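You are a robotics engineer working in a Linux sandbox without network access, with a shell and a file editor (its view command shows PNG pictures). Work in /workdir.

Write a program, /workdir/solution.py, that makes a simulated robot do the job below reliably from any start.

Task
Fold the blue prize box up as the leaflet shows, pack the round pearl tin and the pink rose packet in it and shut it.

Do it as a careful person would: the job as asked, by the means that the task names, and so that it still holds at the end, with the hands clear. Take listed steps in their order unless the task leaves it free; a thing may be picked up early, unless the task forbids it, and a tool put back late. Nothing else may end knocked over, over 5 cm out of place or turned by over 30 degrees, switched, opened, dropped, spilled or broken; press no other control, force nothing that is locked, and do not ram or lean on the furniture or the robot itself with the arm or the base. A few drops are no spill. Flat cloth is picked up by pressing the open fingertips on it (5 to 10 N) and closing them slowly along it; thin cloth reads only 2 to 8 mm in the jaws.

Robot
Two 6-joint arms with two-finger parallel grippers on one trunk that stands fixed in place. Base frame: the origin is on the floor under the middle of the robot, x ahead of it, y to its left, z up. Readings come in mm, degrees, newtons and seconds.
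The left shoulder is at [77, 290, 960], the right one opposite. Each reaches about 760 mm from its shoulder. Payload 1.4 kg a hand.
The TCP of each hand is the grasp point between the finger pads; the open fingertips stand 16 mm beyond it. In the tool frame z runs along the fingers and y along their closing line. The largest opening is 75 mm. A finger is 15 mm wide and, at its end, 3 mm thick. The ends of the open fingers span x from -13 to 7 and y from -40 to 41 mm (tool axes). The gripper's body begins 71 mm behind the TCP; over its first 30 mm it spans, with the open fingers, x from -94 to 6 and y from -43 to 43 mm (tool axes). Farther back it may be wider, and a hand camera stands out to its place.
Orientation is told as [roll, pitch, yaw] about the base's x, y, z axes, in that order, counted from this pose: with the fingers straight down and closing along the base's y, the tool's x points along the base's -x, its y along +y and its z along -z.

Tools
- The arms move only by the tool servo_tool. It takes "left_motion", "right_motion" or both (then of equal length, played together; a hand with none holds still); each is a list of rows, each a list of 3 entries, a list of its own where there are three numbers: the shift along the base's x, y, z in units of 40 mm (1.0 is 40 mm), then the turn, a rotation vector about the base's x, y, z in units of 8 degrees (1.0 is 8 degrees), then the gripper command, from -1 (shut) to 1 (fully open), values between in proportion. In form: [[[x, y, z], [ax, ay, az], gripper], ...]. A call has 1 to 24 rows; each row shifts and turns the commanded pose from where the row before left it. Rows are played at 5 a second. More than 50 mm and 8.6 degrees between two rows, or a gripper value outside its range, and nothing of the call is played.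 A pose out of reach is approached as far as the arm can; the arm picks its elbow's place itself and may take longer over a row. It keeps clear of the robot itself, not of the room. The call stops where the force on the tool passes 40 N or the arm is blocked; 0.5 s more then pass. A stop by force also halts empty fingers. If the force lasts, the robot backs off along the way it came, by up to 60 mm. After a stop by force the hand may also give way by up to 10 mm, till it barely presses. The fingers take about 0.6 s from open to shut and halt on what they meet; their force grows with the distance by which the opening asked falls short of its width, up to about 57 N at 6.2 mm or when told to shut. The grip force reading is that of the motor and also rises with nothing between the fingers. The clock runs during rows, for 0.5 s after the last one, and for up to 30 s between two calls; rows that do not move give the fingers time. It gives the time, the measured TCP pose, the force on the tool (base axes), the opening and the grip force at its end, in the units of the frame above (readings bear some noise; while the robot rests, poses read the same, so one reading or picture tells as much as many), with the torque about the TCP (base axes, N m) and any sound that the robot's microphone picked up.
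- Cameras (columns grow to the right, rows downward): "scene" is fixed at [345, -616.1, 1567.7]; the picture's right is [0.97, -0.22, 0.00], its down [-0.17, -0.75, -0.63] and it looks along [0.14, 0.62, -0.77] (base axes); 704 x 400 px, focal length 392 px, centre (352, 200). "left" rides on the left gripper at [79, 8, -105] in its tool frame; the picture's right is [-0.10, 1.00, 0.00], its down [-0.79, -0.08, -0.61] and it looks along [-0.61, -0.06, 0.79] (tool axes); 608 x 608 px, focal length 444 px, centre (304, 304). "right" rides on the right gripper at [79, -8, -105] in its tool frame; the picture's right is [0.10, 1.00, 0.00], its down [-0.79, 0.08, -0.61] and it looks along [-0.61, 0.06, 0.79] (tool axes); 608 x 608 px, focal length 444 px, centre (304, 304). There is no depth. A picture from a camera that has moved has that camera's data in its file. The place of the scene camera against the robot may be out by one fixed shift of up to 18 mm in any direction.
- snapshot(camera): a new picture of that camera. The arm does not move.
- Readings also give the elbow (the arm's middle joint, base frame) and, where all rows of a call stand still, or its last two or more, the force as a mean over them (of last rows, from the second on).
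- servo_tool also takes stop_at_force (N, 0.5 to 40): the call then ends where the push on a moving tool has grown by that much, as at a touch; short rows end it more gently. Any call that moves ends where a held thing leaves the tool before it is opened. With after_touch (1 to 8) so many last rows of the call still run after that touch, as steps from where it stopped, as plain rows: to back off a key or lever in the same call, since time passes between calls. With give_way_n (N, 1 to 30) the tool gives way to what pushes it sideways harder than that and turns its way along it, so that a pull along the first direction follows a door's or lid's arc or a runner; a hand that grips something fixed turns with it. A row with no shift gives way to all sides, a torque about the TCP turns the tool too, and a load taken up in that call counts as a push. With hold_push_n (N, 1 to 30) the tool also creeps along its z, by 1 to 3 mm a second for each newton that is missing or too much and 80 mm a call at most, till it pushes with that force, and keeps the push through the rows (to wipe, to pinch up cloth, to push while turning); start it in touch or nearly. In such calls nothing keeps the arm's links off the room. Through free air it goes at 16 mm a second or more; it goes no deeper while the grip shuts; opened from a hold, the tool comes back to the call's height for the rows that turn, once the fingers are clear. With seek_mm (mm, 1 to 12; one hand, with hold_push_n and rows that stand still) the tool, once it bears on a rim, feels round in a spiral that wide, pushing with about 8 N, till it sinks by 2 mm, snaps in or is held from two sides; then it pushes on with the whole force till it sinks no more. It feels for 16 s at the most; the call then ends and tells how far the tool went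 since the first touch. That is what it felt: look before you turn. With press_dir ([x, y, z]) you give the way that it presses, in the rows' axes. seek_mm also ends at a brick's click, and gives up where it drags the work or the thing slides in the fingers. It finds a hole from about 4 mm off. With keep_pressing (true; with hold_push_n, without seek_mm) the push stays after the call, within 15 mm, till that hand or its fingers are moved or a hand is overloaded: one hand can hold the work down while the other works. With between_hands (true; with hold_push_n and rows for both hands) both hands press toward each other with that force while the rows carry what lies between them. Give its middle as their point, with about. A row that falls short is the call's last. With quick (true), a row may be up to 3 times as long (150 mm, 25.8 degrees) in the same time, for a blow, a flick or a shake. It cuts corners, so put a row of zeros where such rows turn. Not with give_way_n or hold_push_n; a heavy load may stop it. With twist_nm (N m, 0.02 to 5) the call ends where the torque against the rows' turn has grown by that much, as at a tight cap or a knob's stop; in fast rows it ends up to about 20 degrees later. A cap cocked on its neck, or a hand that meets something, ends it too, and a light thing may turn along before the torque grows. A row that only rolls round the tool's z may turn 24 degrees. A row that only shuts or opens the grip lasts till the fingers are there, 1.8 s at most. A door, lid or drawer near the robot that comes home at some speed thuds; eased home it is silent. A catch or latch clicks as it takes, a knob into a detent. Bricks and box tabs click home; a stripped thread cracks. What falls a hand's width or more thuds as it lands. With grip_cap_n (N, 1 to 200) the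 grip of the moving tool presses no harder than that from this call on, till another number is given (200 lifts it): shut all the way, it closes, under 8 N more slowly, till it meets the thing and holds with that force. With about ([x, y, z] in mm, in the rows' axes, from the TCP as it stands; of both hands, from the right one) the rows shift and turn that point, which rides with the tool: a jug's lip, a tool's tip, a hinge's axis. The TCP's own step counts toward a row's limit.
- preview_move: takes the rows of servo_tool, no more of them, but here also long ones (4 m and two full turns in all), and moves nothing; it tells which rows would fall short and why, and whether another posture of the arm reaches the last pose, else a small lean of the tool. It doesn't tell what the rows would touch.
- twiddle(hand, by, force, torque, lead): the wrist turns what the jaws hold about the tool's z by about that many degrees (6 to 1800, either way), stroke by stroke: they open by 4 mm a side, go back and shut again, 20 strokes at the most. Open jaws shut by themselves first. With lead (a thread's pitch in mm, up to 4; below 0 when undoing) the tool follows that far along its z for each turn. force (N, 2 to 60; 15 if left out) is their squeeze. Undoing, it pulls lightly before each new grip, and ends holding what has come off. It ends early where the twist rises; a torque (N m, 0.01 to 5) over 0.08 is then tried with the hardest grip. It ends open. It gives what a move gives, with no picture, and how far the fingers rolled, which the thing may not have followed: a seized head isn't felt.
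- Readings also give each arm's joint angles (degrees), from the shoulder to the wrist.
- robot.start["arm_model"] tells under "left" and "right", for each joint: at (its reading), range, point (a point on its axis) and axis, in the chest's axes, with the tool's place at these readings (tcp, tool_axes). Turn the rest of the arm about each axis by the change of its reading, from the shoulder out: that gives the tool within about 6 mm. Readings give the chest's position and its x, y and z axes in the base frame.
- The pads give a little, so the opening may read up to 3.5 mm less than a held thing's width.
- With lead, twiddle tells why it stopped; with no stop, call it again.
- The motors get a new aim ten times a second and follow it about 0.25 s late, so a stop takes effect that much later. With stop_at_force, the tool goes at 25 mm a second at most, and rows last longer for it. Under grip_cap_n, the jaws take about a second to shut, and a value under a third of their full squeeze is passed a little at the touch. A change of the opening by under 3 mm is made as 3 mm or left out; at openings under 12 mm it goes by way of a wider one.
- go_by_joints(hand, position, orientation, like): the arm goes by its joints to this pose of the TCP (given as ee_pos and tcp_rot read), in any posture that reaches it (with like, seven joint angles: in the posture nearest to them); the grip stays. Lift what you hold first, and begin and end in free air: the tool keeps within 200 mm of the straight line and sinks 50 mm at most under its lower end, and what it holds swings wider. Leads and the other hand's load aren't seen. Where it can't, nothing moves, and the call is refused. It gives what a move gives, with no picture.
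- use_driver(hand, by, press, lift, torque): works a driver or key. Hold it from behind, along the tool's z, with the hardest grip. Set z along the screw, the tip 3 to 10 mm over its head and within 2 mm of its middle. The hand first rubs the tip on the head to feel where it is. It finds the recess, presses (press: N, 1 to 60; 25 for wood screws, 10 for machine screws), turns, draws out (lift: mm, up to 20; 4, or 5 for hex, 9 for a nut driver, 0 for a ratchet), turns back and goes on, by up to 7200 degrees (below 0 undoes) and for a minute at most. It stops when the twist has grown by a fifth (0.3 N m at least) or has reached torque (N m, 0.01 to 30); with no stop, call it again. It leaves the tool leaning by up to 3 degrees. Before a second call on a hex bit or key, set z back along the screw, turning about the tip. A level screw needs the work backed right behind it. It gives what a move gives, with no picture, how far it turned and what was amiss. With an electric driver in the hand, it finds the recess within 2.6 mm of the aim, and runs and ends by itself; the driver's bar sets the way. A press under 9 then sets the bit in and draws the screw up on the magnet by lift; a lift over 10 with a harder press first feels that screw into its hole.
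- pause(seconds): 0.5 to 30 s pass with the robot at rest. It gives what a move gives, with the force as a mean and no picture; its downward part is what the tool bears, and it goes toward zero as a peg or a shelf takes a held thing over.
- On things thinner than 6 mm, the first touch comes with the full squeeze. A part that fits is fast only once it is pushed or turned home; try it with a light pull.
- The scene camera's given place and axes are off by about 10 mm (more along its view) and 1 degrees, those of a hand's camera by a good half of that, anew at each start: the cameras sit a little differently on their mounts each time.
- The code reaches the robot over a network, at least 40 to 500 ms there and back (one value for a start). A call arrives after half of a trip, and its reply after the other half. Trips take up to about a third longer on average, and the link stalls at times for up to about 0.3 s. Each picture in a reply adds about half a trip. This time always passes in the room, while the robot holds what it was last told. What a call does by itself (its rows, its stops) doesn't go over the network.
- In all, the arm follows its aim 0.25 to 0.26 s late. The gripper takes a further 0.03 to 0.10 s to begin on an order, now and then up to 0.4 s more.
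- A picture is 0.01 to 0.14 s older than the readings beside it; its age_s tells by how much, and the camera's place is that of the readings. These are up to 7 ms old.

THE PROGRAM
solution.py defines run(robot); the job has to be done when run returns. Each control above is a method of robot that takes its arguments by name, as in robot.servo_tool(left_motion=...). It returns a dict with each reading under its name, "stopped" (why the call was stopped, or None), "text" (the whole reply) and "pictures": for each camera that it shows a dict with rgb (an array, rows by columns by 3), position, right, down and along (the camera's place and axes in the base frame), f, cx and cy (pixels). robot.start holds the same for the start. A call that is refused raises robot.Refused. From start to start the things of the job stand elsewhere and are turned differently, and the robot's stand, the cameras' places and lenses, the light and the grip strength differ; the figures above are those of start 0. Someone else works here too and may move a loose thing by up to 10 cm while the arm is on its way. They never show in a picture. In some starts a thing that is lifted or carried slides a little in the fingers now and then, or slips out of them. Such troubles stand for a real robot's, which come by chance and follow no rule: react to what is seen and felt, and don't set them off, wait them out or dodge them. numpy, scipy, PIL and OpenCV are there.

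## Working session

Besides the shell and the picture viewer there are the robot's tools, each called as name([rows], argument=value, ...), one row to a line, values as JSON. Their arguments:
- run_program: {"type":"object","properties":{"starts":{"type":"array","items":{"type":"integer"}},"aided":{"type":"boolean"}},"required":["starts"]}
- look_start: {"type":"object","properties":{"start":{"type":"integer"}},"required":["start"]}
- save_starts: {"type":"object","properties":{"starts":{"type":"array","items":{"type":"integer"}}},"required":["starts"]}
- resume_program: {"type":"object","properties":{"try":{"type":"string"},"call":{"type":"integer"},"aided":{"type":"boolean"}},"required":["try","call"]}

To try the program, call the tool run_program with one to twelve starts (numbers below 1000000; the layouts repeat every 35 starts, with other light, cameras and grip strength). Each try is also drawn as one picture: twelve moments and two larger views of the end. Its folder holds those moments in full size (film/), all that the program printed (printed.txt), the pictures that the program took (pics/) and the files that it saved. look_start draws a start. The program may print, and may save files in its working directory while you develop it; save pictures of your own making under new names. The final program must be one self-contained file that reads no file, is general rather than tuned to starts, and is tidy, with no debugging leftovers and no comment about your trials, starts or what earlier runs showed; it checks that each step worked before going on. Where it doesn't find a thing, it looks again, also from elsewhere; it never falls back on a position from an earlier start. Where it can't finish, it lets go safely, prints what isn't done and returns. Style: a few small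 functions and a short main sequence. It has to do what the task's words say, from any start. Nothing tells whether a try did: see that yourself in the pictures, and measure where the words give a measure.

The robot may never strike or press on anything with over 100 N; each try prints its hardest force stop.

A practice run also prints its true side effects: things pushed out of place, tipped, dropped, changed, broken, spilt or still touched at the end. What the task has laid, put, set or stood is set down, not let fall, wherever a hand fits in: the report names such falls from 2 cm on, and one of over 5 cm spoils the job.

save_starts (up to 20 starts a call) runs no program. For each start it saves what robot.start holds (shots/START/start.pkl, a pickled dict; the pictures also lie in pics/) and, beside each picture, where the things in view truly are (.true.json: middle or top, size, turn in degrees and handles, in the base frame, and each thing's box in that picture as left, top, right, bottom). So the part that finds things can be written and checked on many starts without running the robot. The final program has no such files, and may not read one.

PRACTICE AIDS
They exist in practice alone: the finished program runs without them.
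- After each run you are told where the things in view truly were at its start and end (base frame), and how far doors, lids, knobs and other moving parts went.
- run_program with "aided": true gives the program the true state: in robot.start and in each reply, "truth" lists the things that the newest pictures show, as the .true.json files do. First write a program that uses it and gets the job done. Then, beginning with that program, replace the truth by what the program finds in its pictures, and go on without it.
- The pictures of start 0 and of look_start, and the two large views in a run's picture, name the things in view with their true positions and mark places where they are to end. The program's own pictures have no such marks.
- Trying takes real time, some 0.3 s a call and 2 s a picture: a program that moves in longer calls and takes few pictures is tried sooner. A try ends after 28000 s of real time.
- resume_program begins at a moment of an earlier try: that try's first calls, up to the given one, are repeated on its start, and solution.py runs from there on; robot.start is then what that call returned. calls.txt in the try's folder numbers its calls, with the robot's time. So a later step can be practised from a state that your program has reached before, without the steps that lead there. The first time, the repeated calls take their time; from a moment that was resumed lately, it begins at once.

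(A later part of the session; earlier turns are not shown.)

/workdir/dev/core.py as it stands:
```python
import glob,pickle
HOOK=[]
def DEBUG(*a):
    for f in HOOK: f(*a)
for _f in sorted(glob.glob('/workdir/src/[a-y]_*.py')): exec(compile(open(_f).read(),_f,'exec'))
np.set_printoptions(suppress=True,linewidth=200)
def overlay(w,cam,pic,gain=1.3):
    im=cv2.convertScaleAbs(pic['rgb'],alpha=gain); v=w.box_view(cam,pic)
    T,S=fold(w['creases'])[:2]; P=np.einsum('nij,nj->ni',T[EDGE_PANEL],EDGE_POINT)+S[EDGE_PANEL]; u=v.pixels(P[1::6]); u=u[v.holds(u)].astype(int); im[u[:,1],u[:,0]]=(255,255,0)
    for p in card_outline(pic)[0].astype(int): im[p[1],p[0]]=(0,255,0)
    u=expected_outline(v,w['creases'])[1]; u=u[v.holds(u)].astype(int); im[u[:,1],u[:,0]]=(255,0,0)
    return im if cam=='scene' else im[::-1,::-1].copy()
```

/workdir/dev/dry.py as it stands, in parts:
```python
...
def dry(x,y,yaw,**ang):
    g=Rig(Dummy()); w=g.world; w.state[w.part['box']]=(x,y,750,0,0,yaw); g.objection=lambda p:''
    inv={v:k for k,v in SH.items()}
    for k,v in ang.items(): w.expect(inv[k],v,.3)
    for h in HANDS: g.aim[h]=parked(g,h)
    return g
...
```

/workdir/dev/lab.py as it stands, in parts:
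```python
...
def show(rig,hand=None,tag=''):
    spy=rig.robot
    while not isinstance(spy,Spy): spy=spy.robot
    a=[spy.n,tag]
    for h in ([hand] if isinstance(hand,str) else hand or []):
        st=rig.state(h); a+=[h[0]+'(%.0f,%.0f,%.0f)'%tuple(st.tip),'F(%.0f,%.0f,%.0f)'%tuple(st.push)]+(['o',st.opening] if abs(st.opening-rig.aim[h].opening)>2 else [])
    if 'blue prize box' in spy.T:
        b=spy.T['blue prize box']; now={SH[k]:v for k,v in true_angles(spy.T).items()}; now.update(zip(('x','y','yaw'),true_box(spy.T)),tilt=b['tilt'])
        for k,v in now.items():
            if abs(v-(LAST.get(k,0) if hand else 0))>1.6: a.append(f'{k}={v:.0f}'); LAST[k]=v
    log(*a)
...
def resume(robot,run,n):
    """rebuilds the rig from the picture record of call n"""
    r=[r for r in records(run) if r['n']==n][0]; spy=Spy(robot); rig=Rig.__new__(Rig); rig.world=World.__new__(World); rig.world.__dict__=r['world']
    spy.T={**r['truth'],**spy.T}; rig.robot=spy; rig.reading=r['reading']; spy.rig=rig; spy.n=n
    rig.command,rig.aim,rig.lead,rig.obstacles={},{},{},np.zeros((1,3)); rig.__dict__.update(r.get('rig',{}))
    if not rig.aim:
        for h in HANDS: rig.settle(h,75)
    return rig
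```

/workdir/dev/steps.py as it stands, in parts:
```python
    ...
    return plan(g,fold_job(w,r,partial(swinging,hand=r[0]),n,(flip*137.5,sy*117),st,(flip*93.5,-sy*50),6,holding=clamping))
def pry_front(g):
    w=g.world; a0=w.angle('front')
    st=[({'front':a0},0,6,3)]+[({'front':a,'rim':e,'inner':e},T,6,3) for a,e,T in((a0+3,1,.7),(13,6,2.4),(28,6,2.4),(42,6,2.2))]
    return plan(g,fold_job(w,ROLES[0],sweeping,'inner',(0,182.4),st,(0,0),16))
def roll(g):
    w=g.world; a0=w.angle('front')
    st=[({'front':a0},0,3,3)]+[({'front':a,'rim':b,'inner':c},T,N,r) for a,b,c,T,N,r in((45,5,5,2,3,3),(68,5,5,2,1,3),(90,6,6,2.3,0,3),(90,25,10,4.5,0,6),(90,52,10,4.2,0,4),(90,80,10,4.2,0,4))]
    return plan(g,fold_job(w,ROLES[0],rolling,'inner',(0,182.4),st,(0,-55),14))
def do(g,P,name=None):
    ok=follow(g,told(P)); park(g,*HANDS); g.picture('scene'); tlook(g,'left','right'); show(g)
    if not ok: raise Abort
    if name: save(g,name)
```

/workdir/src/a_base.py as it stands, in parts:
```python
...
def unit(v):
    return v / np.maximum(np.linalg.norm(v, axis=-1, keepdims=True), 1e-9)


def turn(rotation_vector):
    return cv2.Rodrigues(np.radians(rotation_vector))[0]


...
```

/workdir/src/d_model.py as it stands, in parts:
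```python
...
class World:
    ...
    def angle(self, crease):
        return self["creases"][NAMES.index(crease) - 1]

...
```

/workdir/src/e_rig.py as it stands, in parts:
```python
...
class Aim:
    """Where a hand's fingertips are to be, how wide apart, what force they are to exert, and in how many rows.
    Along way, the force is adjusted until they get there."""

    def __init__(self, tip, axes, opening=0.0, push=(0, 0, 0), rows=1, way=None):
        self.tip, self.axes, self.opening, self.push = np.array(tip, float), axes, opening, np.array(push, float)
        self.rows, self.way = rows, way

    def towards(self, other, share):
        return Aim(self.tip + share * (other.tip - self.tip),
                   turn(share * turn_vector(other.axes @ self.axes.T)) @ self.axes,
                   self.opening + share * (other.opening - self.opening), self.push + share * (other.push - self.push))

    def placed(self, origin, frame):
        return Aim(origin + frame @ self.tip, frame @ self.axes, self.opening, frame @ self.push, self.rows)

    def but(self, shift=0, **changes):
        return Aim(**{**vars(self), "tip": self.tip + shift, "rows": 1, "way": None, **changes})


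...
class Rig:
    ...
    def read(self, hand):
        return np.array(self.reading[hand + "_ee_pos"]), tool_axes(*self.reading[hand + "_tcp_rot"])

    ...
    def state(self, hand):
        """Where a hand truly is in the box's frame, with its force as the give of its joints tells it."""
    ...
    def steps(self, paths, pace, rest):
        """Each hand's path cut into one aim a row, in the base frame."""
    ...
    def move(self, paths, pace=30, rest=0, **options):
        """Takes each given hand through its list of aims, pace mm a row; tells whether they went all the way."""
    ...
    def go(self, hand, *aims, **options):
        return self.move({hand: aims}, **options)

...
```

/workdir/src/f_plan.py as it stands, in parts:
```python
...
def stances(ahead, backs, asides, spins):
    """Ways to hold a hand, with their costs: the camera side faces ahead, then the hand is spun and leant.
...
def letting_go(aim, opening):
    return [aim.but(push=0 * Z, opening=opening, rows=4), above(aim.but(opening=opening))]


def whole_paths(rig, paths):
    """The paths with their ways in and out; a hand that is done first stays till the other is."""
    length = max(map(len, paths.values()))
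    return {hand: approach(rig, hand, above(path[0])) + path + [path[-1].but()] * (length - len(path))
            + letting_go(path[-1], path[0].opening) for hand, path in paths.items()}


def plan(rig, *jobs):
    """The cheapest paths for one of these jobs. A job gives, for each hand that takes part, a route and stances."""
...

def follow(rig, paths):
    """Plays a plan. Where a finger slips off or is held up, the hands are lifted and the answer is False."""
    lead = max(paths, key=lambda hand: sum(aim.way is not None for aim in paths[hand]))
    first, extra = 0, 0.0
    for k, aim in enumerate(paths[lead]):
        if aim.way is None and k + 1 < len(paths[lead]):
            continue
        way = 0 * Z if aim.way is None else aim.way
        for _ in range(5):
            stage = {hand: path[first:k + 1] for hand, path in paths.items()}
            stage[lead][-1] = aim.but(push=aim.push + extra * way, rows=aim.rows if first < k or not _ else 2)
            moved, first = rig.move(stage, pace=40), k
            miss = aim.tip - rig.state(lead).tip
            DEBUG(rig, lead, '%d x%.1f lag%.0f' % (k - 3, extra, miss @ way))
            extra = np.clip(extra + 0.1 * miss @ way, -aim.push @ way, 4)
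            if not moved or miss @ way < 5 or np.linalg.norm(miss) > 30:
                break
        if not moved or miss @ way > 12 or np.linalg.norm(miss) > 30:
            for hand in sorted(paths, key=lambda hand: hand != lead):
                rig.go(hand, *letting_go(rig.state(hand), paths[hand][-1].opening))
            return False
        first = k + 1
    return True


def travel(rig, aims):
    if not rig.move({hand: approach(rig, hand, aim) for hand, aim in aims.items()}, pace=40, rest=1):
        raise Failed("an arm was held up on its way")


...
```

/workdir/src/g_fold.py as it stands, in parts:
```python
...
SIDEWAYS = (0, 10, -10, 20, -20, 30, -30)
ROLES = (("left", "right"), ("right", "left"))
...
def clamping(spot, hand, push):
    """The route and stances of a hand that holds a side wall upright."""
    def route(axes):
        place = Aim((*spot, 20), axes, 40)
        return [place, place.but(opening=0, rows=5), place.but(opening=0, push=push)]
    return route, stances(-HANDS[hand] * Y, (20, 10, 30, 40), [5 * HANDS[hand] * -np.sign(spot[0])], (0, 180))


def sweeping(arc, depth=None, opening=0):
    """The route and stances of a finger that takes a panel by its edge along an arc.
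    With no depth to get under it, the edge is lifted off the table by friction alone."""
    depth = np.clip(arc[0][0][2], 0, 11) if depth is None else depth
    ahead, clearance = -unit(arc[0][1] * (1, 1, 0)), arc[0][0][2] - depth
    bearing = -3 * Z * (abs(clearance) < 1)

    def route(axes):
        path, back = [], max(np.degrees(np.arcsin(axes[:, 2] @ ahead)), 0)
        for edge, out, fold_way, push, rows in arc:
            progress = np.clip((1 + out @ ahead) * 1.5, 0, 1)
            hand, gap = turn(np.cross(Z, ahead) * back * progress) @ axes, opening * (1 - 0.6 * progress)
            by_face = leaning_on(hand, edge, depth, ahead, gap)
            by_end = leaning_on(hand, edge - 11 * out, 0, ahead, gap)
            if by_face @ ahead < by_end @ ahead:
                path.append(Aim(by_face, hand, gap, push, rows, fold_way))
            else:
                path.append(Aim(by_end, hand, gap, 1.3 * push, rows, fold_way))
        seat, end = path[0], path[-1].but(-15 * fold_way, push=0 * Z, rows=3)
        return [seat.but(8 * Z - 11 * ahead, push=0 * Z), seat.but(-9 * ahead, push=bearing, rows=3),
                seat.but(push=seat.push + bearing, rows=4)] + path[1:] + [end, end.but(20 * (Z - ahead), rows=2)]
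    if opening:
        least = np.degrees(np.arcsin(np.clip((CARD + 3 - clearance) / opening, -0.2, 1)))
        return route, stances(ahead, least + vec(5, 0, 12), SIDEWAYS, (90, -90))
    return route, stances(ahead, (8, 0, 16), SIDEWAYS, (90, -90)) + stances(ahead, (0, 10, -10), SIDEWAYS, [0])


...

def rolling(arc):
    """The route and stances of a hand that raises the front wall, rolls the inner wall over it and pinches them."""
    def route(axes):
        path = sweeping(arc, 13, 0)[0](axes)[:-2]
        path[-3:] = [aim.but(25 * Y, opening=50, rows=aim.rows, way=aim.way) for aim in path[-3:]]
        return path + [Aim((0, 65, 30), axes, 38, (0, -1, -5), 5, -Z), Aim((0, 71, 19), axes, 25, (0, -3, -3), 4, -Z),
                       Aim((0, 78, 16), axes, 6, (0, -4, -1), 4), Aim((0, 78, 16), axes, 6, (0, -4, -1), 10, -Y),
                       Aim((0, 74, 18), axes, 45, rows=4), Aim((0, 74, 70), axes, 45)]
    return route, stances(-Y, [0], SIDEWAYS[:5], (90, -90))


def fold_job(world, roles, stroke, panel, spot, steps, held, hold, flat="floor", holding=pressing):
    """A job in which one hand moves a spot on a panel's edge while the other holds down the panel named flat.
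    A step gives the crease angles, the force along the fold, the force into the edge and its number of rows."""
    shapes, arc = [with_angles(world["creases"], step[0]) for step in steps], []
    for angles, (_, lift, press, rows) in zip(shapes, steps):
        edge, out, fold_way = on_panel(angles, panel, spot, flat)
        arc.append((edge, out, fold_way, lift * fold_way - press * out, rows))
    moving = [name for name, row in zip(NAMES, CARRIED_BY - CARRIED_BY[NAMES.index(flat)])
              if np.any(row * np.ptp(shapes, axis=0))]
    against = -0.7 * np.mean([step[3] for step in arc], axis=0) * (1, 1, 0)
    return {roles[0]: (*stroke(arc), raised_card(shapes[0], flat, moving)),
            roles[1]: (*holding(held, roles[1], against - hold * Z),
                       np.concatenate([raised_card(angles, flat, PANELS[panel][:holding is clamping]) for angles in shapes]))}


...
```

```bash
cd /workdir && python3 - <<'EOF'
s=open('/workdir/dev/steps.py').read()
a=s.index('def pry_front'); b=s.index('def roll')
s=s[:a]+'''def pry_front(g):
    w=g.world; a0=w.angle('front')
    st=[({'front':a0},0,6,3)]+[({'front':a,'rim':e,'inner':e},T,N,r) for a,e,T,N,r in((a0+3,2,.7,6,3),(12,7,2,6,3),(26,8,2.2,6,3),(42,8,2.2,6,3),(42,8,2.2,6,10))]
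    return plan(g,fold_job(w,ROLES[0],partial(sweeping,opening=75),'inner',(0,182.4),st,(0,-20),16))
'''+s[b:]
open('/workdir/dev/steps.py','w').write(s)
EOF
cat > solution.py <<'EOF'
import sys; sys.path.insert(0,'/workdir/dev')
from steps import *
@guarded
def run(robot):
    g=resume(robot,'035',145); w=g.world
    do(g,pry_front(g)); do(g,roll(g))
EOF
```

```text
(no output)
```

resume_program(try="035_start15", call=145, aided=true)

```text
start 15: the program ran to its end; ended at 309 s after 10 calls; force stops 0; side effects: none; picture: runs/038_start15/film.png
truly, at the start (base frame, mm): blue prize box middle [461.0, -76.0, 751.0], turned -175.0 degrees; round pearl tin middle [360.0, 229.0, 760.0], turned 10.0 degrees; blue prize box inside top [461.0, -78.0, 753.0], turned -175.0 degrees; pink rose packet middle [588.0, -475.0, 760.0], turned -86.0 degrees; blue prize box right back ear middle [355.0, -191.0, 751.0], turned to 0.0 degrees (shut 90.0, open 0.0); blue prize box right front ear middle [337.0, 21.0, 751.0], turned to -0.0 degrees (shut 90.0, open 0.0); blue prize box right lid wing middle [375.0, -294.0, 751.0], turned to 0.0 degrees (shut 90.0, open 0.0); blue prize box right side middle [346.0, -86.0, 751.0], turned to 0.0 degrees (shut 90.0, open 0.0); blue prize box back wall middle [470.0, -181.0, 751.0], turned to -0.0 degrees (shut 90.0, open 0.0); blue prize box lid middle [479.0, -281.0, 751.0], turned to 0.0 degrees (shut 90.0, open 0.0); blue prize box wall top middle [449.0, 57.0, 751.0], turned to -0.0 degrees (shut 90.0, open 0.0); blue prize box inner wall middle [447.0, 84.0, 751.0], turned to 0.0 degrees (shut 90.0, open 0.0); blue prize box front wall middle [452.0, 30.0, 751.0], turned to -0.0 degrees (shut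 90.0, open 0.0); blue prize box lid flap middle [488.0, -377.0, 751.0], turned to 0.0 degrees (shut 90.0, open 0.0); blue prize box left back ear middle [585.0, -170.0, 751.0], turned to 0.0 degrees (shut 90.0, open 0.0); blue prize box left lid wing middle [585.0, -275.0, 751.0], turned to 0.0 degrees (shut 90.0, open 0.0)
truly, at the end (base frame, mm): blue prize box middle [377.0, -4.0, 751.0], turned -178.0 degrees; round pearl tin middle [360.0, 229.0, 760.0], turned 10.0 degrees; blue prize box inside top [377.0, -6.0, 753.0], turned -178.0 degrees; pink rose packet middle [588.0, -475.0, 760.0], turned -86.0 degrees; blue prize box lid flap middle [386.0, -307.0, 752.0], turned to 0.1 degrees (shut 90.0, open 0.0); blue prize box right lid wing middle [278.0, -217.0, 752.0], turned to 0.2 degrees (shut 90.0, open 0.0); blue prize box lid middle [383.0, -211.0, 752.0], turned to -0.3 degrees (shut 90.0, open 0.0); blue prize box inner wall middle [372.0, 156.0, 752.0], turned to 0.4 degrees (shut 90.0, open 0.0); blue prize box wall top middle [373.0, 129.0, 752.0], turned to 0.2 degrees (shut 90.0, open 0.0); blue prize box left lid wing middle [489.0, -211.0, 752.0], turned to 1.2 degrees (shut 90.0, open 0.0); blue prize box right back ear middle [310.0, -88.0, 780.0], turned to 83.8 degrees (shut 90.0, open 0.0); blue prize box back wall middle [380.0, -110.0, 752.0], turned to 0.2 degrees (shut 90.0, open 0.0); blue prize box front wall middle [374.0, 101.0, 752.0], turned to 0.1 degrees (shut 90.0, open 0.0); blue prize box left front ear middle [440.0, 77.0, 779.0], turned to 86.6 degrees (shut 90.0, open 0.0); blue prize box left back ear middle [447.0, -84.0, 778.0], turned to 83.9 degrees (shut 90.0, open 0.0); blue prize box right side middle [282.0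, -7.0, 775.0], turned to 80.5 degrees (shut 90.0, open 0.0)
truly, parts that move: blue prize box right back ear turns from 90 (shut) to 0 (open) degrees: 0 at the start, 0 to 83.9 on the way, 83.8 at the end; blue prize box right front ear turns from 90 (shut) to 0 (open) degrees: -0 at the start, -0 to -0 on the way, -0 at the end; blue prize box right lid wing turns from 90 (shut) to 0 (open) degrees: 0 at the start, 0 to 0.2 on the way, 0.2 at the end; blue prize box right side turns from 90 (shut) to 0 (open) degrees: 0 at the start, 0 to 80.6 on the way, 80.5 at the end; blue prize box back wall turns from 90 (shut) to 0 (open) degrees: -0 at the start, -0 to 0.3 on the way, 0.2 at the end; blue prize box lid turns from 90 (shut) to 0 (open) degrees: 0 at the start, -0.4 to 0 on the way, -0.3 at the end; blue prize box wall top turns from 90 (shut) to 0 (open) degrees: -0 at the start, -0 to 2.1 on the way, 0.2 at the end; blue prize box inner wall turns from 90 (shut) to 0 (open) degrees: 0 at the start, 0 to 1.6 on the way, 0.4 at the end
```

```bash
cd /workdir && bash dev/L
```

```text
plan l lean(-0,9) yaw 0 r lean(-0,-20) yaw 28
148 4 x0.0 lag-3 l(-1,145,18) F(1,-6,-2) front=4 rim=2 FS=83 FFE=87 FBE=84 NS=80 NFE=83 NBE=84 x=378 y=-4 yaw=2
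149 5 x-0.3 lag-22 l(10,113,47) F(0,-2,-1) front=0 rim=0
look 155 [-7.3 2.5 0.1]
155 FS=83 FFE=87 FBE=84 NS=80 NFE=83 NBE=84 x=377 y=-4 yaw=2
ABORT 
```

```bash
cd /workdir && python3 - <<'EOF'
s=open('/workdir/src/g_fold.py').read()
a=s.index('def rolling'); b=s.index('def fold_job')
s=s[:a]+'''def lifting(spot, hand, push):
    """The route and stances of a hand that lifts the box's front a little by a side wall, then holds it down."""
    clamp, choices = clamping(spot, hand, push)

    def route(axes):
        place, shut, pressed = clamp(axes)
        return [place, shut] + [shut.placed(15 * Z, turn(2.7 * X)).but(rows=3)] * 3 + [shut.but(rows=4), pressed]
    return route, choices


def rolling(arc):
    """The route and stances of a hand that raises the front wall, rolls the inner wall over it and pinches them."""
    def route(axes):
        back = np.degrees(np.arcsin(-axes[1, 2]))

        def jaws(y, z, opening, lean, *more):
            tilt = turn(-lean * X)
            return Aim(vec(arc[0][0][0], y, z) + tilt @ Y * opening / 2, tilt @ turn(back * X) @ axes, opening, *more)
        path = sweeping(arc, 15)[0](axes)[:-2]
        return path[:1] * 2 + path + [
            jaws(48, 70, 45, 12, (0, -2.2, -3.8), 5, -unit(vec(0, 1, 1.7))), jaws(42, 52, 50, 15, (0, 0, -4.5), 4, -Z),
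            jaws(45, 34, 43, 15, (0, -1, -4.5), 5, -Z), jaws(57, 21, 28, 8, (0, -3, -3), 4, -Z),
            jaws(75, 16, 6, 0, (0, -4, -1), 4), jaws(75, 16, 6, 0, (0, -4, -3), 10, -Y),
            jaws(52, 18, 45, 0, (0, 0, 0), 4), jaws(52, 70, 45, 0)]
    return route, stances(-Y, (25, 15), SIDEWAYS[:5], (90, -90))


'''+s[b:]
s=s.replace("PANELS[panel][:holding is clamping]","gripped").replace("    against = -0.7","    gripped = [] if holding is pressing else [\"far side\" if held[0] > 0 else \"near side\"]\n    against = -0.7")
open('/workdir/src/g_fold.py','w').write(s)
s=open('/workdir/dev/steps.py').read()
a=s.index('def pry_front'); b=s.index('def do(')
s=s[:a]+'''def roll(g):
    w=g.world; a0=max(w.angle('front'),11)
    st=[({'front':a0},0,3,3)]+[({'front':a,'rim':b,'inner':c},T,N,r) for a,b,c,T,N,r in((a0-3,5,5,1.5,3,3),(a0,5,5,1.7,3,3),(28,7,7,2,3,3),(45,7,7,2,2.5,3),(68,7,7,2,1,3),(90,7,7,2.3,0,3),(90,20,12,3.8,0,4))]
    return plan(g,*[fold_job(w,ROLES[0],rolling,'inner',(0,182.4),st,(93.5*f,-35),12,holding=lifting) for f in (1,-1)])
'''+s[b:]
open('/workdir/dev/steps.py','w').write(s)
EOF
cd dev && cat > t2.py <<'EOF'
from dry import *
import steps; steps.plan=explain
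for x,y in((340,0),(377,0),(420,0),(447,0),(400,60),(400,-80)):
    g=dry(x,y,0,FS=83,NS=81,FFE=85,NFE=85,FBE=85,NBE=85); print(x,y,steps.roll(g))
EOF
time python3 t2.py
```

```text
340 0 l:6 r:4 maxgap 66 cost 2.2 (-20,23)9 | (5,-30)90 || l:6 r:4 maxgap 77 cost 2.0 (-10,24)4 | (-5,-30)90
377 0 l:6 r:4 maxgap 67 cost 2.2 (-20,23)9 | (5,-30)90 || l:6 r:4 maxgap 76 cost 1.5 (-10,24)4 | (-5,-30)90
    right lean(5,-40) yaw 90 card=23@0 q3=23@7 lead=24@6
    right lean(5,-30) yaw 90 q3=9@7 q4=19@7 lead=27@6
420 0 l:6 r:2 maxgap 67 cost 3.0 (-10,24)4 | (5,-40)90 || l:6 r:4 maxgap 75 cost 1.5 (-10,24)4 | (-5,-30)90
    right lean(5,-40) yaw 90 q3=1@7 q4=19@7 lead=22@6
    right lean(5,-30) yaw -90 card=-6@0 q6=13@0 q3=13@7
447 0 l:6 r:0 || l:6 r:4 maxgap 75 cost 1.5 (-10,24)4 | (-5,-30)90
    right lean(5,-40) yaw 90 lead=21@6 card=23@0 q3=23@7
    right lean(5,-30) yaw 90 q3=4@7 q4=20@7 lead=25@6
400 60 l:6 r:1 maxgap 68 cost 3.0 (-10,24)4 | (5,-40)90 || l:6 r:4 maxgap 77 cost 1.6 (-10,24)4 | (-5,-30)90
400 -80 l:6 r:4 maxgap 66 cost 2.2 (-20,23)9 | (5,-30)90 || l:6 r:4 maxgap 74 cost 1.5 (-10,24)4 | (-5,-30)90
real	0m7.671s
user	0m6.441s
sys	0m0.469s
```

```bash
cd /workdir && cat > solution.py <<'EOF'
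import sys; sys.path.insert(0,'/workdir/dev')
from steps import *
@guarded
def run(robot):
    g=resume(robot,'035',145); w=g.world
    do(g,roll(g))
EOF
```

```text
(no output)
```

resume_program(try="035_start15", call=145, aided=true)

```text
start 15: the program ran to its end; ended at 330 s after 22 calls; force stops 0; side effects: none; picture: runs/039_start15/film.png
truly, at the start (base frame, mm): blue prize box middle [461.0, -76.0, 751.0], turned -175.0 degrees; round pearl tin middle [360.0, 229.0, 760.0], turned 10.0 degrees; blue prize box inside top [461.0, -78.0, 753.0], turned -175.0 degrees; pink rose packet middle [588.0, -475.0, 760.0], turned -86.0 degrees; blue prize box right back ear middle [355.0, -191.0, 751.0], turned to 0.0 degrees (shut 90.0, open 0.0); blue prize box right front ear middle [337.0, 21.0, 751.0], turned to -0.0 degrees (shut 90.0, open 0.0); blue prize box right lid wing middle [375.0, -294.0, 751.0], turned to 0.0 degrees (shut 90.0, open 0.0); blue prize box right side middle [346.0, -86.0, 751.0], turned to 0.0 degrees (shut 90.0, open 0.0); blue prize box back wall middle [470.0, -181.0, 751.0], turned to -0.0 degrees (shut 90.0, open 0.0); blue prize box lid middle [479.0, -281.0, 751.0], turned to 0.0 degrees (shut 90.0, open 0.0); blue prize box wall top middle [449.0, 57.0, 751.0], turned to -0.0 degrees (shut 90.0, open 0.0); blue prize box inner wall middle [447.0, 84.0, 751.0], turned to 0.0 degrees (shut 90.0, open 0.0); blue prize box front wall middle [452.0, 30.0, 751.0], turned to -0.0 degrees (shut 90.0, open 0.0); blue prize box lid flap middle [488.0, -377.0, 751.0], turned to 0.0 degrees (shut 90.0, open 0.0); blue prize box left back ear middle [585.0, -170.0, 751.0], turned to 0.0 degrees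 (shut 90.0, open 0.0); blue prize box left lid wing middle [585.0, -275.0, 751.0], turned to 0.0 degrees (shut 90.0, open 0.0)
truly, at the end (base frame, mm): blue prize box middle [375.0, -8.0, 751.0], turned 179.0 degrees; round pearl tin middle [360.0, 229.0, 760.0], turned 10.0 degrees; blue prize box inside top [375.0, -10.0, 753.0], turned 179.0 degrees; pink rose packet middle [588.0, -475.0, 760.0], turned -86.0 degrees; blue prize box lid flap middle [368.0, -310.0, 752.0], turned to 0.1 degrees (shut 90.0, open 0.0); blue prize box right lid wing middle [265.0, -215.0, 752.0], turned to 0.2 degrees (shut 90.0, open 0.0); blue prize box lid middle [370.0, -215.0, 752.0], turned to -0.1 degrees (shut 90.0, open 0.0); blue prize box inner wall middle [379.0, 152.0, 755.0], turned to -1.1 degrees (shut 90.0, open 0.0); blue prize box left lid wing middle [476.0, -220.0, 752.0], turned to 1.2 degrees (shut 90.0, open 0.0); blue prize box wall top middle [379.0, 125.0, 754.0], turned to -1.6 degrees (shut 90.0, open 0.0); blue prize box right back ear middle [305.0, -88.0, 779.0], turned to 83.8 degrees (shut 90.0, open 0.0); blue prize box back wall middle [373.0, -114.0, 752.0], turned to 0.1 degrees (shut 90.0, open 0.0); blue prize box front wall middle [378.0, 97.0, 753.0], turned to 3.4 degrees (shut 90.0, open 0.0); blue prize box left back ear middle [441.0, -91.0, 778.0], turned to 83.8 degrees (shut 90.0, open 0.0); blue prize box left front ear middle [443.0, 70.0, 779.0], turned to 86.6 degrees (shut 90.0, open 0.0); blue prize box right side middle [281.0, -6.0, 775.0], turned to 82.6 degrees (shut 90.0, open 0.0)
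truly, parts that move: blue prize box right back ear turns from 90 (shut) to 0 (open) degrees: 0 at the start, 0 to 83.9 on the way, 83.8 at the end; blue prize box right front ear turns from 90 (shut) to 0 (open) degrees: -0 at the start, -0 to -0 on the way, -0 at the end; blue prize box right lid wing turns from 90 (shut) to 0 (open) degrees: 0 at the start, 0 to 0.2 on the way, 0.2 at the end; blue prize box right side turns from 90 (shut) to 0 (open) degrees: 0 at the start, 0 to 88.2 on the way, 82.6 at the end; blue prize box back wall turns from 90 (shut) to 0 (open) degrees: -0 at the start, -0.9 to 0.5 on the way, 0.1 at the end; blue prize box lid turns from 90 (shut) to 0 (open) degrees: 0 at the start, -0.1 to 0.4 on the way, -0.1 at the end; blue prize box wall top turns from 90 (shut) to 0 (open) degrees: -0 at the start, -1.6 to 10.5 on the way, -1.6 at the end; blue prize box inner wall turns from 90 (shut) to 0 (open) degrees: 0 at the start, -1.1 to 9 on the way, -1.1 at the end
```

```bash
cd /workdir && bash dev/L
```

```text
plan l lean(-10,24) yaw 4 r lean(-5,-20) yaw 90
148 6 x0.0 lag-8 l(6,173,13) F(1,-3,-1) front=10 rim=5 inner=4 FS=83 FFE=87 FBE=84 NS=86 NFE=83 NBE=84 x=378 y=-9
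149 7 x-0.8 lag-7 l(6,173,18) F(0,-3,-1) NS=88 x=376 yaw=-2 tilt=2
150 8 x-1.4 lag1 l(5,167,43) F(-0,-3,-1) front=17 rim=10 inner=9
151 9 x-1.4 lag2 l(2,149,62) F(-1,-2,0) front=3 rim=-2 inner=-1 NS=86 tilt=0
152 10 x-1.2 lag-4 l(1,111,85) F(0,-0,-1)
153 11 x-1.5 lag-3 l(1,72,90) F(0,-1,-1)
154 12 x-1.9 lag-11 l(2,50,89) F(0,-1,-1)
155 13 x-3.0 lag-1 l(-3,72,63) F(0,-1,-1)
156 14 x-3.0 lag-4 l(-6,74,41) F(0,-1,-1)
157 15 x-3.5 lag-3 l(-5,68,26) F(0,-1,-1)
158 16 x-3.7 lag12 l(9,50,31) F(1,-1,-2)
159 16 x-2.5 lag9 l(7,53,28) F(1,-1,-2)
160 16 x-1.7 lag6 l(5,53,25) F(0,-1,-2)
161 16 x-1.0 lag3 l(2,55,22) F(0,-1,-1)
162 18 x-0.7 lag-19 l(1,59,16) F(1,-1,-1)
163 22 x-2.6 lag0 l(2,76,86) F(-0,-0,-0) NS=83
look 167 [-7.5 3.9 0.2]
167 front=3 FS=83 FFE=87 FBE=84 NS=83 NFE=83 NBE=84 x=375 y=-8
```

```bash
cd /workdir && python3 - <<'EOF'
s=open('/workdir/src/g_fold.py').read()
s=s.replace("def sweeping(arc, depth=None, opening=0):","def sweeping(arc, depth=None, opening=0, rising=1.5):")
s=s.replace("(1 + out @ ahead) * 1.5","(1 + out @ ahead) * rising")
s=s.replace("sweeping(arc, 15)[0]","sweeping(arc, 15, 0, 0.3)[0]")
s=s.replace("stances(-Y, (25, 15), SIDEWAYS[:5]","stances(-Y, (30, 22), SIDEWAYS[:5]")
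s=s.replace("seat.but(push=seat.push + bearing, rows=4)]","seat.but(push=seat.push + bearing, rows=4, feel=ahead)]")
open('/workdir/src/g_fold.py','w').write(s)
s=open('/workdir/src/e_rig.py').read()
s=s.replace('''    Along way, the force is adjusted until they get there."""''','''    Along way, the force is adjusted until they get there. Along feel, they find out where the card truly is."""''')
s=s.replace("rows=1, way=None):","rows=1, way=None, feel=None):").replace("self.rows, self.way = rows, way","self.rows, self.way, self.feel = rows, way, feel").replace('"way": None, **changes','"way": None, "feel": None, **changes')
open('/workdir/src/e_rig.py','w').write(s)
s=open('/workdir/src/f_plan.py').read()
a=s.index('def follow'); b=s.index('def travel')
s=s[:a]+'''def follow(rig, paths):
    """Plays a plan. Where a finger slips off or is held up, the hands are lifted and the answer is False."""
    lead = max(paths, key=lambda hand: sum(aim.way is not None for aim in paths[hand]))
    first, extra, offset = 0, 0.0, 0 * Z
    for k, aim in enumerate(paths[lead]):
        if aim.way is None and aim.feel is None and k + 1 < len(paths[lead]):
            continue
        way, feel = (0 * Z if direction is None else direction for direction in (aim.way, aim.feel))
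        for rows in (aim.rows, 2, 2, 2, 2):
            stage = {hand: path[first:k + 1] for hand, path in paths.items()}
            stage[lead] = [step.but(offset, rows=step.rows) for step in stage[lead][:-1]]
            stage[lead].append(aim.but(offset, push=aim.push + extra * way, rows=rows))
            moved, first = rig.move(stage, pace=40), k
            miss = aim.tip + offset - rig.state(lead).tip
            DEBUG(rig, lead, '%d x%.1f lag%.0f' % (k - 3, extra, miss @ (way + feel)))
            extra = np.clip(extra + 0.1 * miss @ way, -aim.push @ way, 4)
            if not moved or miss @ way < 5 or np.linalg.norm(miss) > 30:
                break
        if not moved or miss @ way > 12 or abs(miss @ feel) > 16 or np.linalg.norm(miss) > 30:
            for hand in sorted(paths, key=lambda hand: hand != lead):
                rig.go(hand, *letting_go(rig.state(hand), paths[hand][-1].opening))
            return False
        first, offset = k + 1, offset - feel * (miss @ feel)
    return True


'''+s[b:]
open('/workdir/src/f_plan.py','w').write(s)
s=open('/workdir/dev/steps.py').read()
s=s.replace("st=[({'front':a0},0,3,3)]+[({'front':a,'rim':b,'inner':c},T,N,r) for a,b,c,T,N,r in((a0-3,5,5,1.5,3,3),(a0,5,5,1.7,3,3),(28,7,7,2,3,3),(45,7,7,2,2.5,3),(68,7,7,2,1,3),(90,7,7,2.3,0,3),(90,20,12,3.8,0,4))]",
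"st=[({'front':a0},0,4,3)]+[({'front':a,'rim':b,'inner':c},T,N,r) for a,b,c,T,N,r in((a0-3,5,5,1.5,5,3),(a0,6,6,2.2,5.5,3),(26,9,8,3.2,5.5,4),(45,9,8,3,4,3),(68,8,8,2.5,2,3),(90,8,8,2.5,0,3),(90,20,12,3.8,0,4))]")
open('/workdir/dev/steps.py','w').write(s)
s=open('/workdir/dev/lab.py').read()
s=s.replace("    if not rig.aim:","    for a in rig.aim.values(): a.feel=None\n    if not rig.aim:")
open('/workdir/dev/lab.py','w').write(s)
EOF
```

```text
(no output)
```

resume_program(try="035_start15", call=145, aided=true)

```text
start 15: the program ran to its end; ended at 335 s after 26 calls; force stops 0; side effects: none; picture: runs/040_start15/film.png
truly, at the start (base frame, mm): blue prize box middle [461.0, -76.0, 751.0], turned -175.0 degrees; round pearl tin middle [360.0, 229.0, 760.0], turned 10.0 degrees; blue prize box inside top [461.0, -78.0, 753.0], turned -175.0 degrees; pink rose packet middle [588.0, -475.0, 760.0], turned -86.0 degrees; blue prize box right back ear middle [355.0, -191.0, 751.0], turned to 0.0 degrees (shut 90.0, open 0.0); blue prize box right front ear middle [337.0, 21.0, 751.0], turned to -0.0 degrees (shut 90.0, open 0.0); blue prize box right lid wing middle [375.0, -294.0, 751.0], turned to 0.0 degrees (shut 90.0, open 0.0); blue prize box right side middle [346.0, -86.0, 751.0], turned to 0.0 degrees (shut 90.0, open 0.0); blue prize box back wall middle [470.0, -181.0, 751.0], turned to -0.0 degrees (shut 90.0, open 0.0); blue prize box lid middle [479.0, -281.0, 751.0], turned to 0.0 degrees (shut 90.0, open 0.0); blue prize box wall top middle [449.0, 57.0, 751.0], turned to -0.0 degrees (shut 90.0, open 0.0); blue prize box inner wall middle [447.0, 84.0, 751.0], turned to 0.0 degrees (shut 90.0, open 0.0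); blue prize box front wall middle [452.0, 30.0, 751.0], turned to -0.0 degrees (shut 90.0, open 0.0); blue prize box lid flap middle [488.0, -377.0, 751.0], turned to 0.0 degrees (shut 90.0, open 0.0); blue prize box left back ear middle [585.0, -170.0, 751.0], turned to 0.0 degrees (shut 90.0, open 0.0); blue prize box left lid wing middle [585.0, -275.0, 751.0], turned to 0.0 degrees (shut 90.0, open 0.0)
truly, at the end (base frame, mm): blue prize box middle [380.0, -34.0, 751.0], turned -179.0 degrees; round pearl tin middle [360.0, 229.0, 760.0], turned 10.0 degrees; blue prize box inside top [380.0, -36.0, 753.0], turned -179.0 degrees; pink rose packet middle [588.0, -475.0, 760.0], turned -86.0 degrees; blue prize box lid flap middle [386.0, -336.0, 752.0], turned to 0.1 degrees (shut 90.0, open 0.0); blue prize box right lid wing middle [278.0, -245.0, 752.0], turned to 0.2 degrees (shut 90.0, open 0.0); blue prize box lid middle [384.0, -240.0, 752.0], turned to -0.0 degrees (shut 90.0, open 0.0); blue prize box right back ear middle [313.0, -116.0, 779.0], turned to 83.5 degrees (shut 90.0, open 0.0); blue prize box inner wall middle [377.0, 95.0, 813.0], turned to 1.4 degrees (shut 90.0, open 0.0); blue prize box back wall middle [382.0, -140.0, 752.0], turned to 0.0 degrees (shut 90.0, open 0.0); blue prize box left lid wing middle [489.0, -241.0, 752.0], turned to 1.2 degrees (shut 90.0, open 0.0); blue prize box wall top middle [377.0, 83.0, 789.0], turned to 17.2 degrees (shut 90.0, open 0.0); blue prize box left back ear middle [449.0, -114.0, 779.0], turned to 83.4 degrees (shut 90.0, open 0.0); blue prize box front wall middle [378.0, 65.0, 769.0], turned to 45.0 degrees (shut 90.0, open 0.0); blue prize box right side middle [285.0, -36.0, 775.0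], turned to 82.6 degrees (shut 90.0, open 0.0); blue prize box left front ear middle [444.0, 47.0, 779.0], turned to 86.3 degrees (shut 90.0, open 0.0)
truly, parts that move: blue prize box right back ear turns from 90 (shut) to 0 (open) degrees: 0 at the start, 0 to 83.9 on the way, 83.5 at the end; blue prize box right front ear turns from 90 (shut) to 0 (open) degrees: -0 at the start, -0 to -0 on the way, -0 at the end; blue prize box right lid wing turns from 90 (shut) to 0 (open) degrees: 0 at the start, 0 to 0.2 on the way, 0.2 at the end; blue prize box right side turns from 90 (shut) to 0 (open) degrees: 0 at the start, 0 to 87.4 on the way, 82.6 at the end; blue prize box back wall turns from 90 (shut) to 0 (open) degrees: -0 at the start, -1.2 to 2 on the way, 0 at the end; blue prize box lid turns from 90 (shut) to 0 (open) degrees: 0 at the start, -0.3 to 1.5 on the way, -0 at the end; blue prize box wall top turns from 90 (shut) to 0 (open) degrees: -0 at the start, -0 to 34 on the way, 17.2 at the end; blue prize box inner wall turns from 90 (shut) to 0 (open) degrees: 0 at the start, -4 to 13.3 on the way, 1.4 at the end
```

```bash
cd /workdir && bash dev/L
```

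```text
plan l lean(-10,29) yaw 5 r lean(-5,-20) yaw 90
148 5 x0.0 lag-4 l(-4,175,6) F(1,-3,-2) front=2 FS=83 FFE=87 FBE=84 NS=83 NFE=83 NBE=84 x=374 y=-9 tilt=3
149 6 x0.0 lag-8 l(2,166,14) F(0,-4,-2) front=11 rim=6 inner=5 NS=86 x=376 y=-14 tilt=1
150 7 x-0.8 lag-8 l(4,165,20) F(0,-4,-2) x=374 yaw=-2
151 8 x-1.6 lag-1 l(3,157,41) F(-0,-4,-2) front=19 rim=12 inner=10
152 9 x-1.7 lag11 l(2,146,58) F(-1,-4,-0) front=23 rim=23 inner=13
153 9 x-0.6 lag7 l(2,143,61) F(-0,-5,-1) rim=26
154 9 x0.1 lag2 l(2,139,64) F(-0,-5,0) front=25 rim=30
155 10 x0.4 lag-1 l(-0,104,88) F(0,-4,-3) front=51 rim=34 inner=9
156 11 x0.3 lag-7 l(2,62,96) F(1,-3,-2) front=78 rim=31
157 12 x-0.4 lag-7 l(1,48,93) F(1,-2,-4) front=87 FFE=89
158 13 x-1.1 lag1 l(2,68,66) F(-0,-2,-3) front=70 rim=20 inner=2 FFE=87
159 14 x-1.0 lag-11 l(-10,78,34) F(0,-1,-1) front=54 rim=18
160 15 x-2.1 lag-7 l(-9,75,21) F(1,-2,-2) front=55
161 16 x-2.8 lag5 l(-10,71,25) F(2,-5,-5) front=72 rim=10 inner=-2
162 16 x-2.3 lag6 l(-10,70,25) F(2,-5,-5)
163 16 x-1.7 lag5 l(-10,70,24) F(2,-4,-5)
164 16 x-1.2 lag6 l(-10,70,25) F(2,-5,-6)
165 16 x-0.6 lag6 l(-10,70,25) F(2,-5,-7)
166 18 x-0.0 lag-1 l(-10,73,25) F(3,-5,-8) front=86 rim=7 inner=-4 FFE=89
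167 22 x-0.2 lag0 l(2,71,85) F(0,-0,0) o 2.1 front=56 rim=25 inner=5 back=2 FFE=86 NS=83 x=384 y=-39 yaw=2 tilt=3
share left 0.3
share right 0.1
look 171 [-6.1 31.1 1.5]
171 front=45 rim=17 FS=83 FFE=86 FBE=83 NS=83 NFE=83 NBE=84 x=380 y=-34
```

```bash
cd /workdir && python3 - <<'EOF'
s=open('/workdir/src/g_fold.py').read()
a=s.index("        path = sweeping(arc, 15, 0, 0.3)"); b=s.index("    return route, stances(-Y, (30, 22)")
s=s[:a]+'''        path = sweeping(arc, 17, 0, 0.3)[0](axes)[:-2]
        return path[:1] * 2 + path + [
            jaws(83, 84, 42, 20, (0, -3.2, 0), 5, -Y), jaws(67, 82, 42, 20, (0, -4.5, -2), 4, -Y),
            jaws(54, 73, 42, 27, (0, -3, -3.6), 4, -unit(Y + Z)), jaws(48, 60, 42, 30, (0, -1.5, -4.5), 4, -Z),
            jaws(43, 48, 44, 25, (0, -3, -6), 4, -Z), jaws(46, 34, 39, 18, (0, -4, -5), 5, -Z),
            jaws(58, 21, 25, 8, (0, -4, -3), 4, -Z),
            jaws(75, 16, 6, 0, (0, -4, -1), 4), jaws(75, 16, 6, 0, (0, -4, -3), 10, -Y),
            jaws(52, 18, 45, 0, (0, 0, 0), 4), jaws(52, 70, 45, 0)]
'''+s[b:]
s=s.replace("[5 * HANDS[hand] * -np.sign(spot[0])]","[8 * HANDS[hand] * -np.sign(spot[0])]")
open('/workdir/src/g_fold.py','w').write(s)
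s=open('/workdir/src/f_plan.py').read()
a=s.index('def follow'); b=s.index('def travel')
s=s[:a]+'''def follow(rig, paths):
    """Plays a plan. Where a finger slips off or is held up, the hands are lifted and the answer is False."""
    lead, *helpers = sorted(paths, key=lambda hand: -sum(aim.way is not None for aim in paths[hand]))
    first, extra, offset = 0, 0 * Z, 0 * Z
    for k, aim in enumerate(paths[lead]):
        if aim.way is None and aim.feel is None and k + 1 < len(paths[lead]):
            continue
        way, feel = (0 * Z if direction is None else direction for direction in (aim.way, aim.feel))
        for again in range(5):
            stage = {lead: [step.but(offset, push=step.push + extra * step.push.any(), rows=2 if again else step.rows)
                            for step in paths[lead][first:k + 1]]}
            for hand in helpers:
                stage[hand] = [hold.but(push=(*(-0.8 * step.push[:2]), hold.push[2]), rows=1 if again else hold.rows)
                               for hold, step in zip(paths[hand][first:], stage[lead])]
            moved, first = rig.move(stage, pace=40), k
            miss = aim.tip + offset - rig.state(lead).tip
            DEBUG(rig, lead, '%d x(%.1f,%.1f,%.1f) m(%.0f,%.0f,%.0f)' % (k - 3, *extra, *miss))
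            extra = np.clip(extra + 0.08 * miss * way.any(), -4, 4)
            if not moved or miss @ way < 5 or np.linalg.norm(miss) > 30:
                break
        if not moved or miss @ way > 12 or abs(miss @ feel) > 16 or np.linalg.norm(miss) > 30:
            for hand in (lead, *helpers):
                rig.go(hand, *letting_go(rig.state(hand), paths[hand][-1].opening))
            return False
        first, offset = k + 1, offset - feel * (miss @ feel)
    return True


'''+s[b:]
s=s.replace("letting_go(path[-1], path[0].opening) for","letting_go(path[-1], max(path[0].opening, path[-1].opening)) for")
open('/workdir/src/f_plan.py','w').write(s)
s=open('/workdir/dev/steps.py').read()
s=s.replace("(68,8,8,2.5,2,3),(90,8,8,2.5,0,3),(90,20,12,3.8,0,4))]","(62,8,8,2.5,2,3),(76,8,8,2.3,0,3))]")
open('/workdir/dev/steps.py','w').write(s)
s=open('/workdir/dev/lab.py').read()
s=s.replace("a+=[h[0]+'(%.0f,%.0f,%.0f)'%tuple(st.tip),'F(%.0f,%.0f,%.0f)'%tuple(st.push)]","a+=[h[0]+'(%.0f,%.0f,%.0f)'%tuple(st.tip)]")
open('/workdir/dev/lab.py','w').write(s)
EOF
```

```text
(no output)
```

resume_program(try="035_start15", call=145, aided=true)

```text
start 15: the program ran to its end; ended at 330 s after 24 calls; force stops 0; side effects: none; picture: runs/041_start15/film.png
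truly, at the start (base frame, mm): blue prize box middle [461.0, -76.0, 751.0], turned -175.0 degrees; round pearl tin middle [360.0, 229.0, 760.0], turned 10.0 degrees; blue prize box inside top [461.0, -78.0, 753.0], turned -175.0 degrees; pink rose packet middle [588.0, -475.0, 760.0], turned -86.0 degrees; blue prize box right back ear middle [355.0, -191.0, 751.0], turned to 0.0 degrees (shut 90.0, open 0.0); blue prize box right front ear middle [337.0, 21.0, 751.0], turned to -0.0 degrees (shut 90.0, open 0.0); blue prize box right lid wing middle [375.0, -294.0, 751.0], turned to 0.0 degrees (shut 90.0, open 0.0); blue prize box right side middle [346.0, -86.0, 751.0], turned to 0.0 degrees (shut 90.0, open 0.0); blue prize box back wall middle [470.0, -181.0, 751.0], turned to -0.0 degrees (shut 90.0, open 0.0); blue prize box lid middle [479.0, -281.0, 751.0], turned to 0.0 degrees (shut 90.0, open 0.0); blue prize box wall top middle [449.0, 57.0, 751.0], turned to -0.0 degrees (shut 90.0, open 0.0); blue prize box inner wall middle [447.0, 84.0, 751.0], turned to 0.0 degrees (shut 90.0, open 0.0); blue prize box front wall middle [452.0, 30.0, 751.0], turned to -0.0 degrees (shut 90.0, open 0.0); blue prize box lid flap middle [488.0, -377.0, 751.0], turned to 0.0 degrees (shut 90.0, open 0.0); blue prize box left back ear middle [585.0, -170.0, 751.0], turned to 0.0 degrees (shut 90.0, open 0.0); blue prize box left lid wing middle [585.0, -275.0, 751.0], turned to 0.0 degrees (shut 90.0, open 0.0)
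truly, at the end (base frame, mm): blue prize box middle [377.0, -8.0, 751.0], turned 178.0 degrees; round pearl tin middle [360.0, 229.0, 760.0], turned 10.0 degrees; blue prize box inside top [377.0, -10.0, 753.0], turned 178.0 degrees; pink rose packet middle [588.0, -475.0, 760.0], turned -86.0 degrees; blue prize box lid flap middle [365.0, -310.0, 752.0], turned to 0.1 degrees (shut 90.0, open 0.0); blue prize box lid middle [369.0, -214.0, 751.0], turned to 0.0 degrees (shut 90.0, open 0.0); blue prize box right lid wing middle [263.0, -213.0, 752.0], turned to 0.2 degrees (shut 90.0, open 0.0); blue prize box inner wall middle [382.0, 94.0, 818.0], turned to 32.0 degrees (shut 90.0, open 0.0); blue prize box wall top middle [382.0, 103.0, 793.0], turned to 29.6 degrees (shut 90.0, open 0.0); blue prize box left lid wing middle [474.0, -222.0, 752.0], turned to 1.2 degrees (shut 90.0, open 0.0); blue prize box back wall middle [373.0, -114.0, 751.0], turned to 0.0 degrees (shut 90.0, open 0.0); blue prize box right back ear middle [306.0, -86.0, 779.0], turned to 83.8 degrees (shut 90.0, open 0.0); blue prize box front wall middle [381.0, 88.0, 771.0], turned to 52.1 degrees (shut 90.0, open 0.0); blue prize box left back ear middle [441.0, -92.0, 778.0], turned to 83.6 degrees (shut 90.0, open 0.0); blue prize box left front ear middle [446.0, 69.0, 779.0], turned to 86.8 degrees (shut 90.0, open 0.0); blue prize box right side middle [283.0, -4.0, 775.0], turned to 82.7 degrees (shut 90.0, open 0.0)
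truly, parts that move: blue prize box right back ear turns from 90 (shut) to 0 (open) degrees: 0 at the start, 0 to 83.9 on the way, 83.8 at the end; blue prize box right front ear turns from 90 (shut) to 0 (open) degrees: -0 at the start, -0 to -0 on the way, -0 at the end; blue prize box right lid wing turns from 90 (shut) to 0 (open) degrees: 0 at the start, 0 to 0.2 on the way, 0.2 at the end; blue prize box right side turns from 90 (shut) to 0 (open) degrees: 0 at the start, 0 to 87.1 on the way, 82.7 at the end; blue prize box back wall turns from 90 (shut) to 0 (open) degrees: -0 at the start, -0.2 to 1.4 on the way, 0 at the end; blue prize box lid turns from 90 (shut) to 0 (open) degrees: 0 at the start, -0.1 to 1 on the way, 0 at the end; blue prize box wall top turns from 90 (shut) to 0 (open) degrees: -0 at the start, -0 to 61.5 on the way, 29.6 at the end; blue prize box inner wall turns from 90 (shut) to 0 (open) degrees: 0 at the start, 0 to 64.3 on the way, 32 at the end
```

```bash
cd /workdir && bash dev/L
```

```text
plan l lean(-10,29) yaw 5 r lean(-8,-20) yaw 90
148 5 x(0,0,0.0) m(1,2,-2) l(-1,176,5) FS=83 FFE=86 FBE=84 NS=80 NFE=83 NBE=84 x=377 y=-4 tilt=5
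149 6 x(0,0,0.0) m(-5,4,-5) l(5,171,11) front=10 rim=6 inner=5 NS=82 x=379 yaw=-2 tilt=1
150 7 x(-0.4,0.3,-0.4) m(-4,6,-5) l(4,167,17) front=14 rim=8 inner=7 x=377
151 8 x(-0.7,0.8,-0.8) m(-1,8,-3) l(1,153,43) front=30 rim=10
152 9 x(-0.8,1.4,-1.0) m(6,-3,5) l(-6,142,59) front=42 NS=86
153 10 x(-0.3,1.2,-0.6) m(10,-3,6) l(-10,118,78) front=60 rim=8 tilt=4
154 11 x(0.5,0.9,-0.1) m(-4,1,-3) l(4,94,93) front=79 rim=6 inner=5 NS=84 tilt=1
155 12 x(0.2,1,-0.4) m(-5,3,-5) l(5,98,81) front=90 FFE=90
156 13 x(-0.1,1.2,-0.8) m(-3,-1,-2) l(3,85,77) rim=16 inner=12 FFE=102
157 14 x(-0.4,1.2,-0.9) m(-2,-2,-2) l(2,72,65) rim=38
158 15 x(-0.6,1,-1.1) m(-2,-1,-2) l(2,65,52) rim=62
159 16 x(-0.7,0.9,-1.2) m(-1,-4,-7) l(1,65,45) rim=56 inner=35
160 16 x(-0.8,0.6,-1.8) m(-1,-3,-6) l(1,64,45)
161 16 x(-0.9,0.3,-2.3) m(-1,-3,-5) l(1,64,44) inner=38 FFE=100
162 16 x(-0.9,0.1,-2.7) m(-0,-1,-4) l(0,62,43) rim=55 inner=41
 ! 163 ['stopped in row 5 (left hand): the held thing left the tool; the commanded pose is now the measured one']
163 17 x(-1,-0.1,-3.1) m(-2,-0,-13) l(2,63,40) front=89 rim=46 inner=64 FFE=92 y=-6
share left 0.6
look 169 [-7.8 4.3 0.3]
169 front=52 rim=30 inner=32 FS=84 FFE=87 FBE=84 NS=83 NFE=83 NBE=84 x=377 y=-8 yaw=-2
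ABORT 
```

```bash
cd /workdir && python3 - <<'EOF'
s=open('/workdir/src/f_plan.py').read()
s=s.replace("""            extra = np.clip(extra + 0.08""","""            if not moved and "left the tool" in rig.reading["text"]:
                continue
            extra = np.clip(extra + 0.08""")
open('/workdir/src/f_plan.py','w').write(s)
s=open('/workdir/src/g_fold.py').read()
s=s.replace("(0, -1.5, -4.5), 4","(0, -1.5, -5.5), 4").replace("(0, -3, -6), 4","(0, -3, -8), 4").replace("(0, -4, -5), 5","(0, -4, -8), 5").replace("(0, -4, -3), 4, -Z","(0, -4, -5), 4, -Z")
open('/workdir/src/g_fold.py','w').write(s)
EOF
```

```text
(no output)
```

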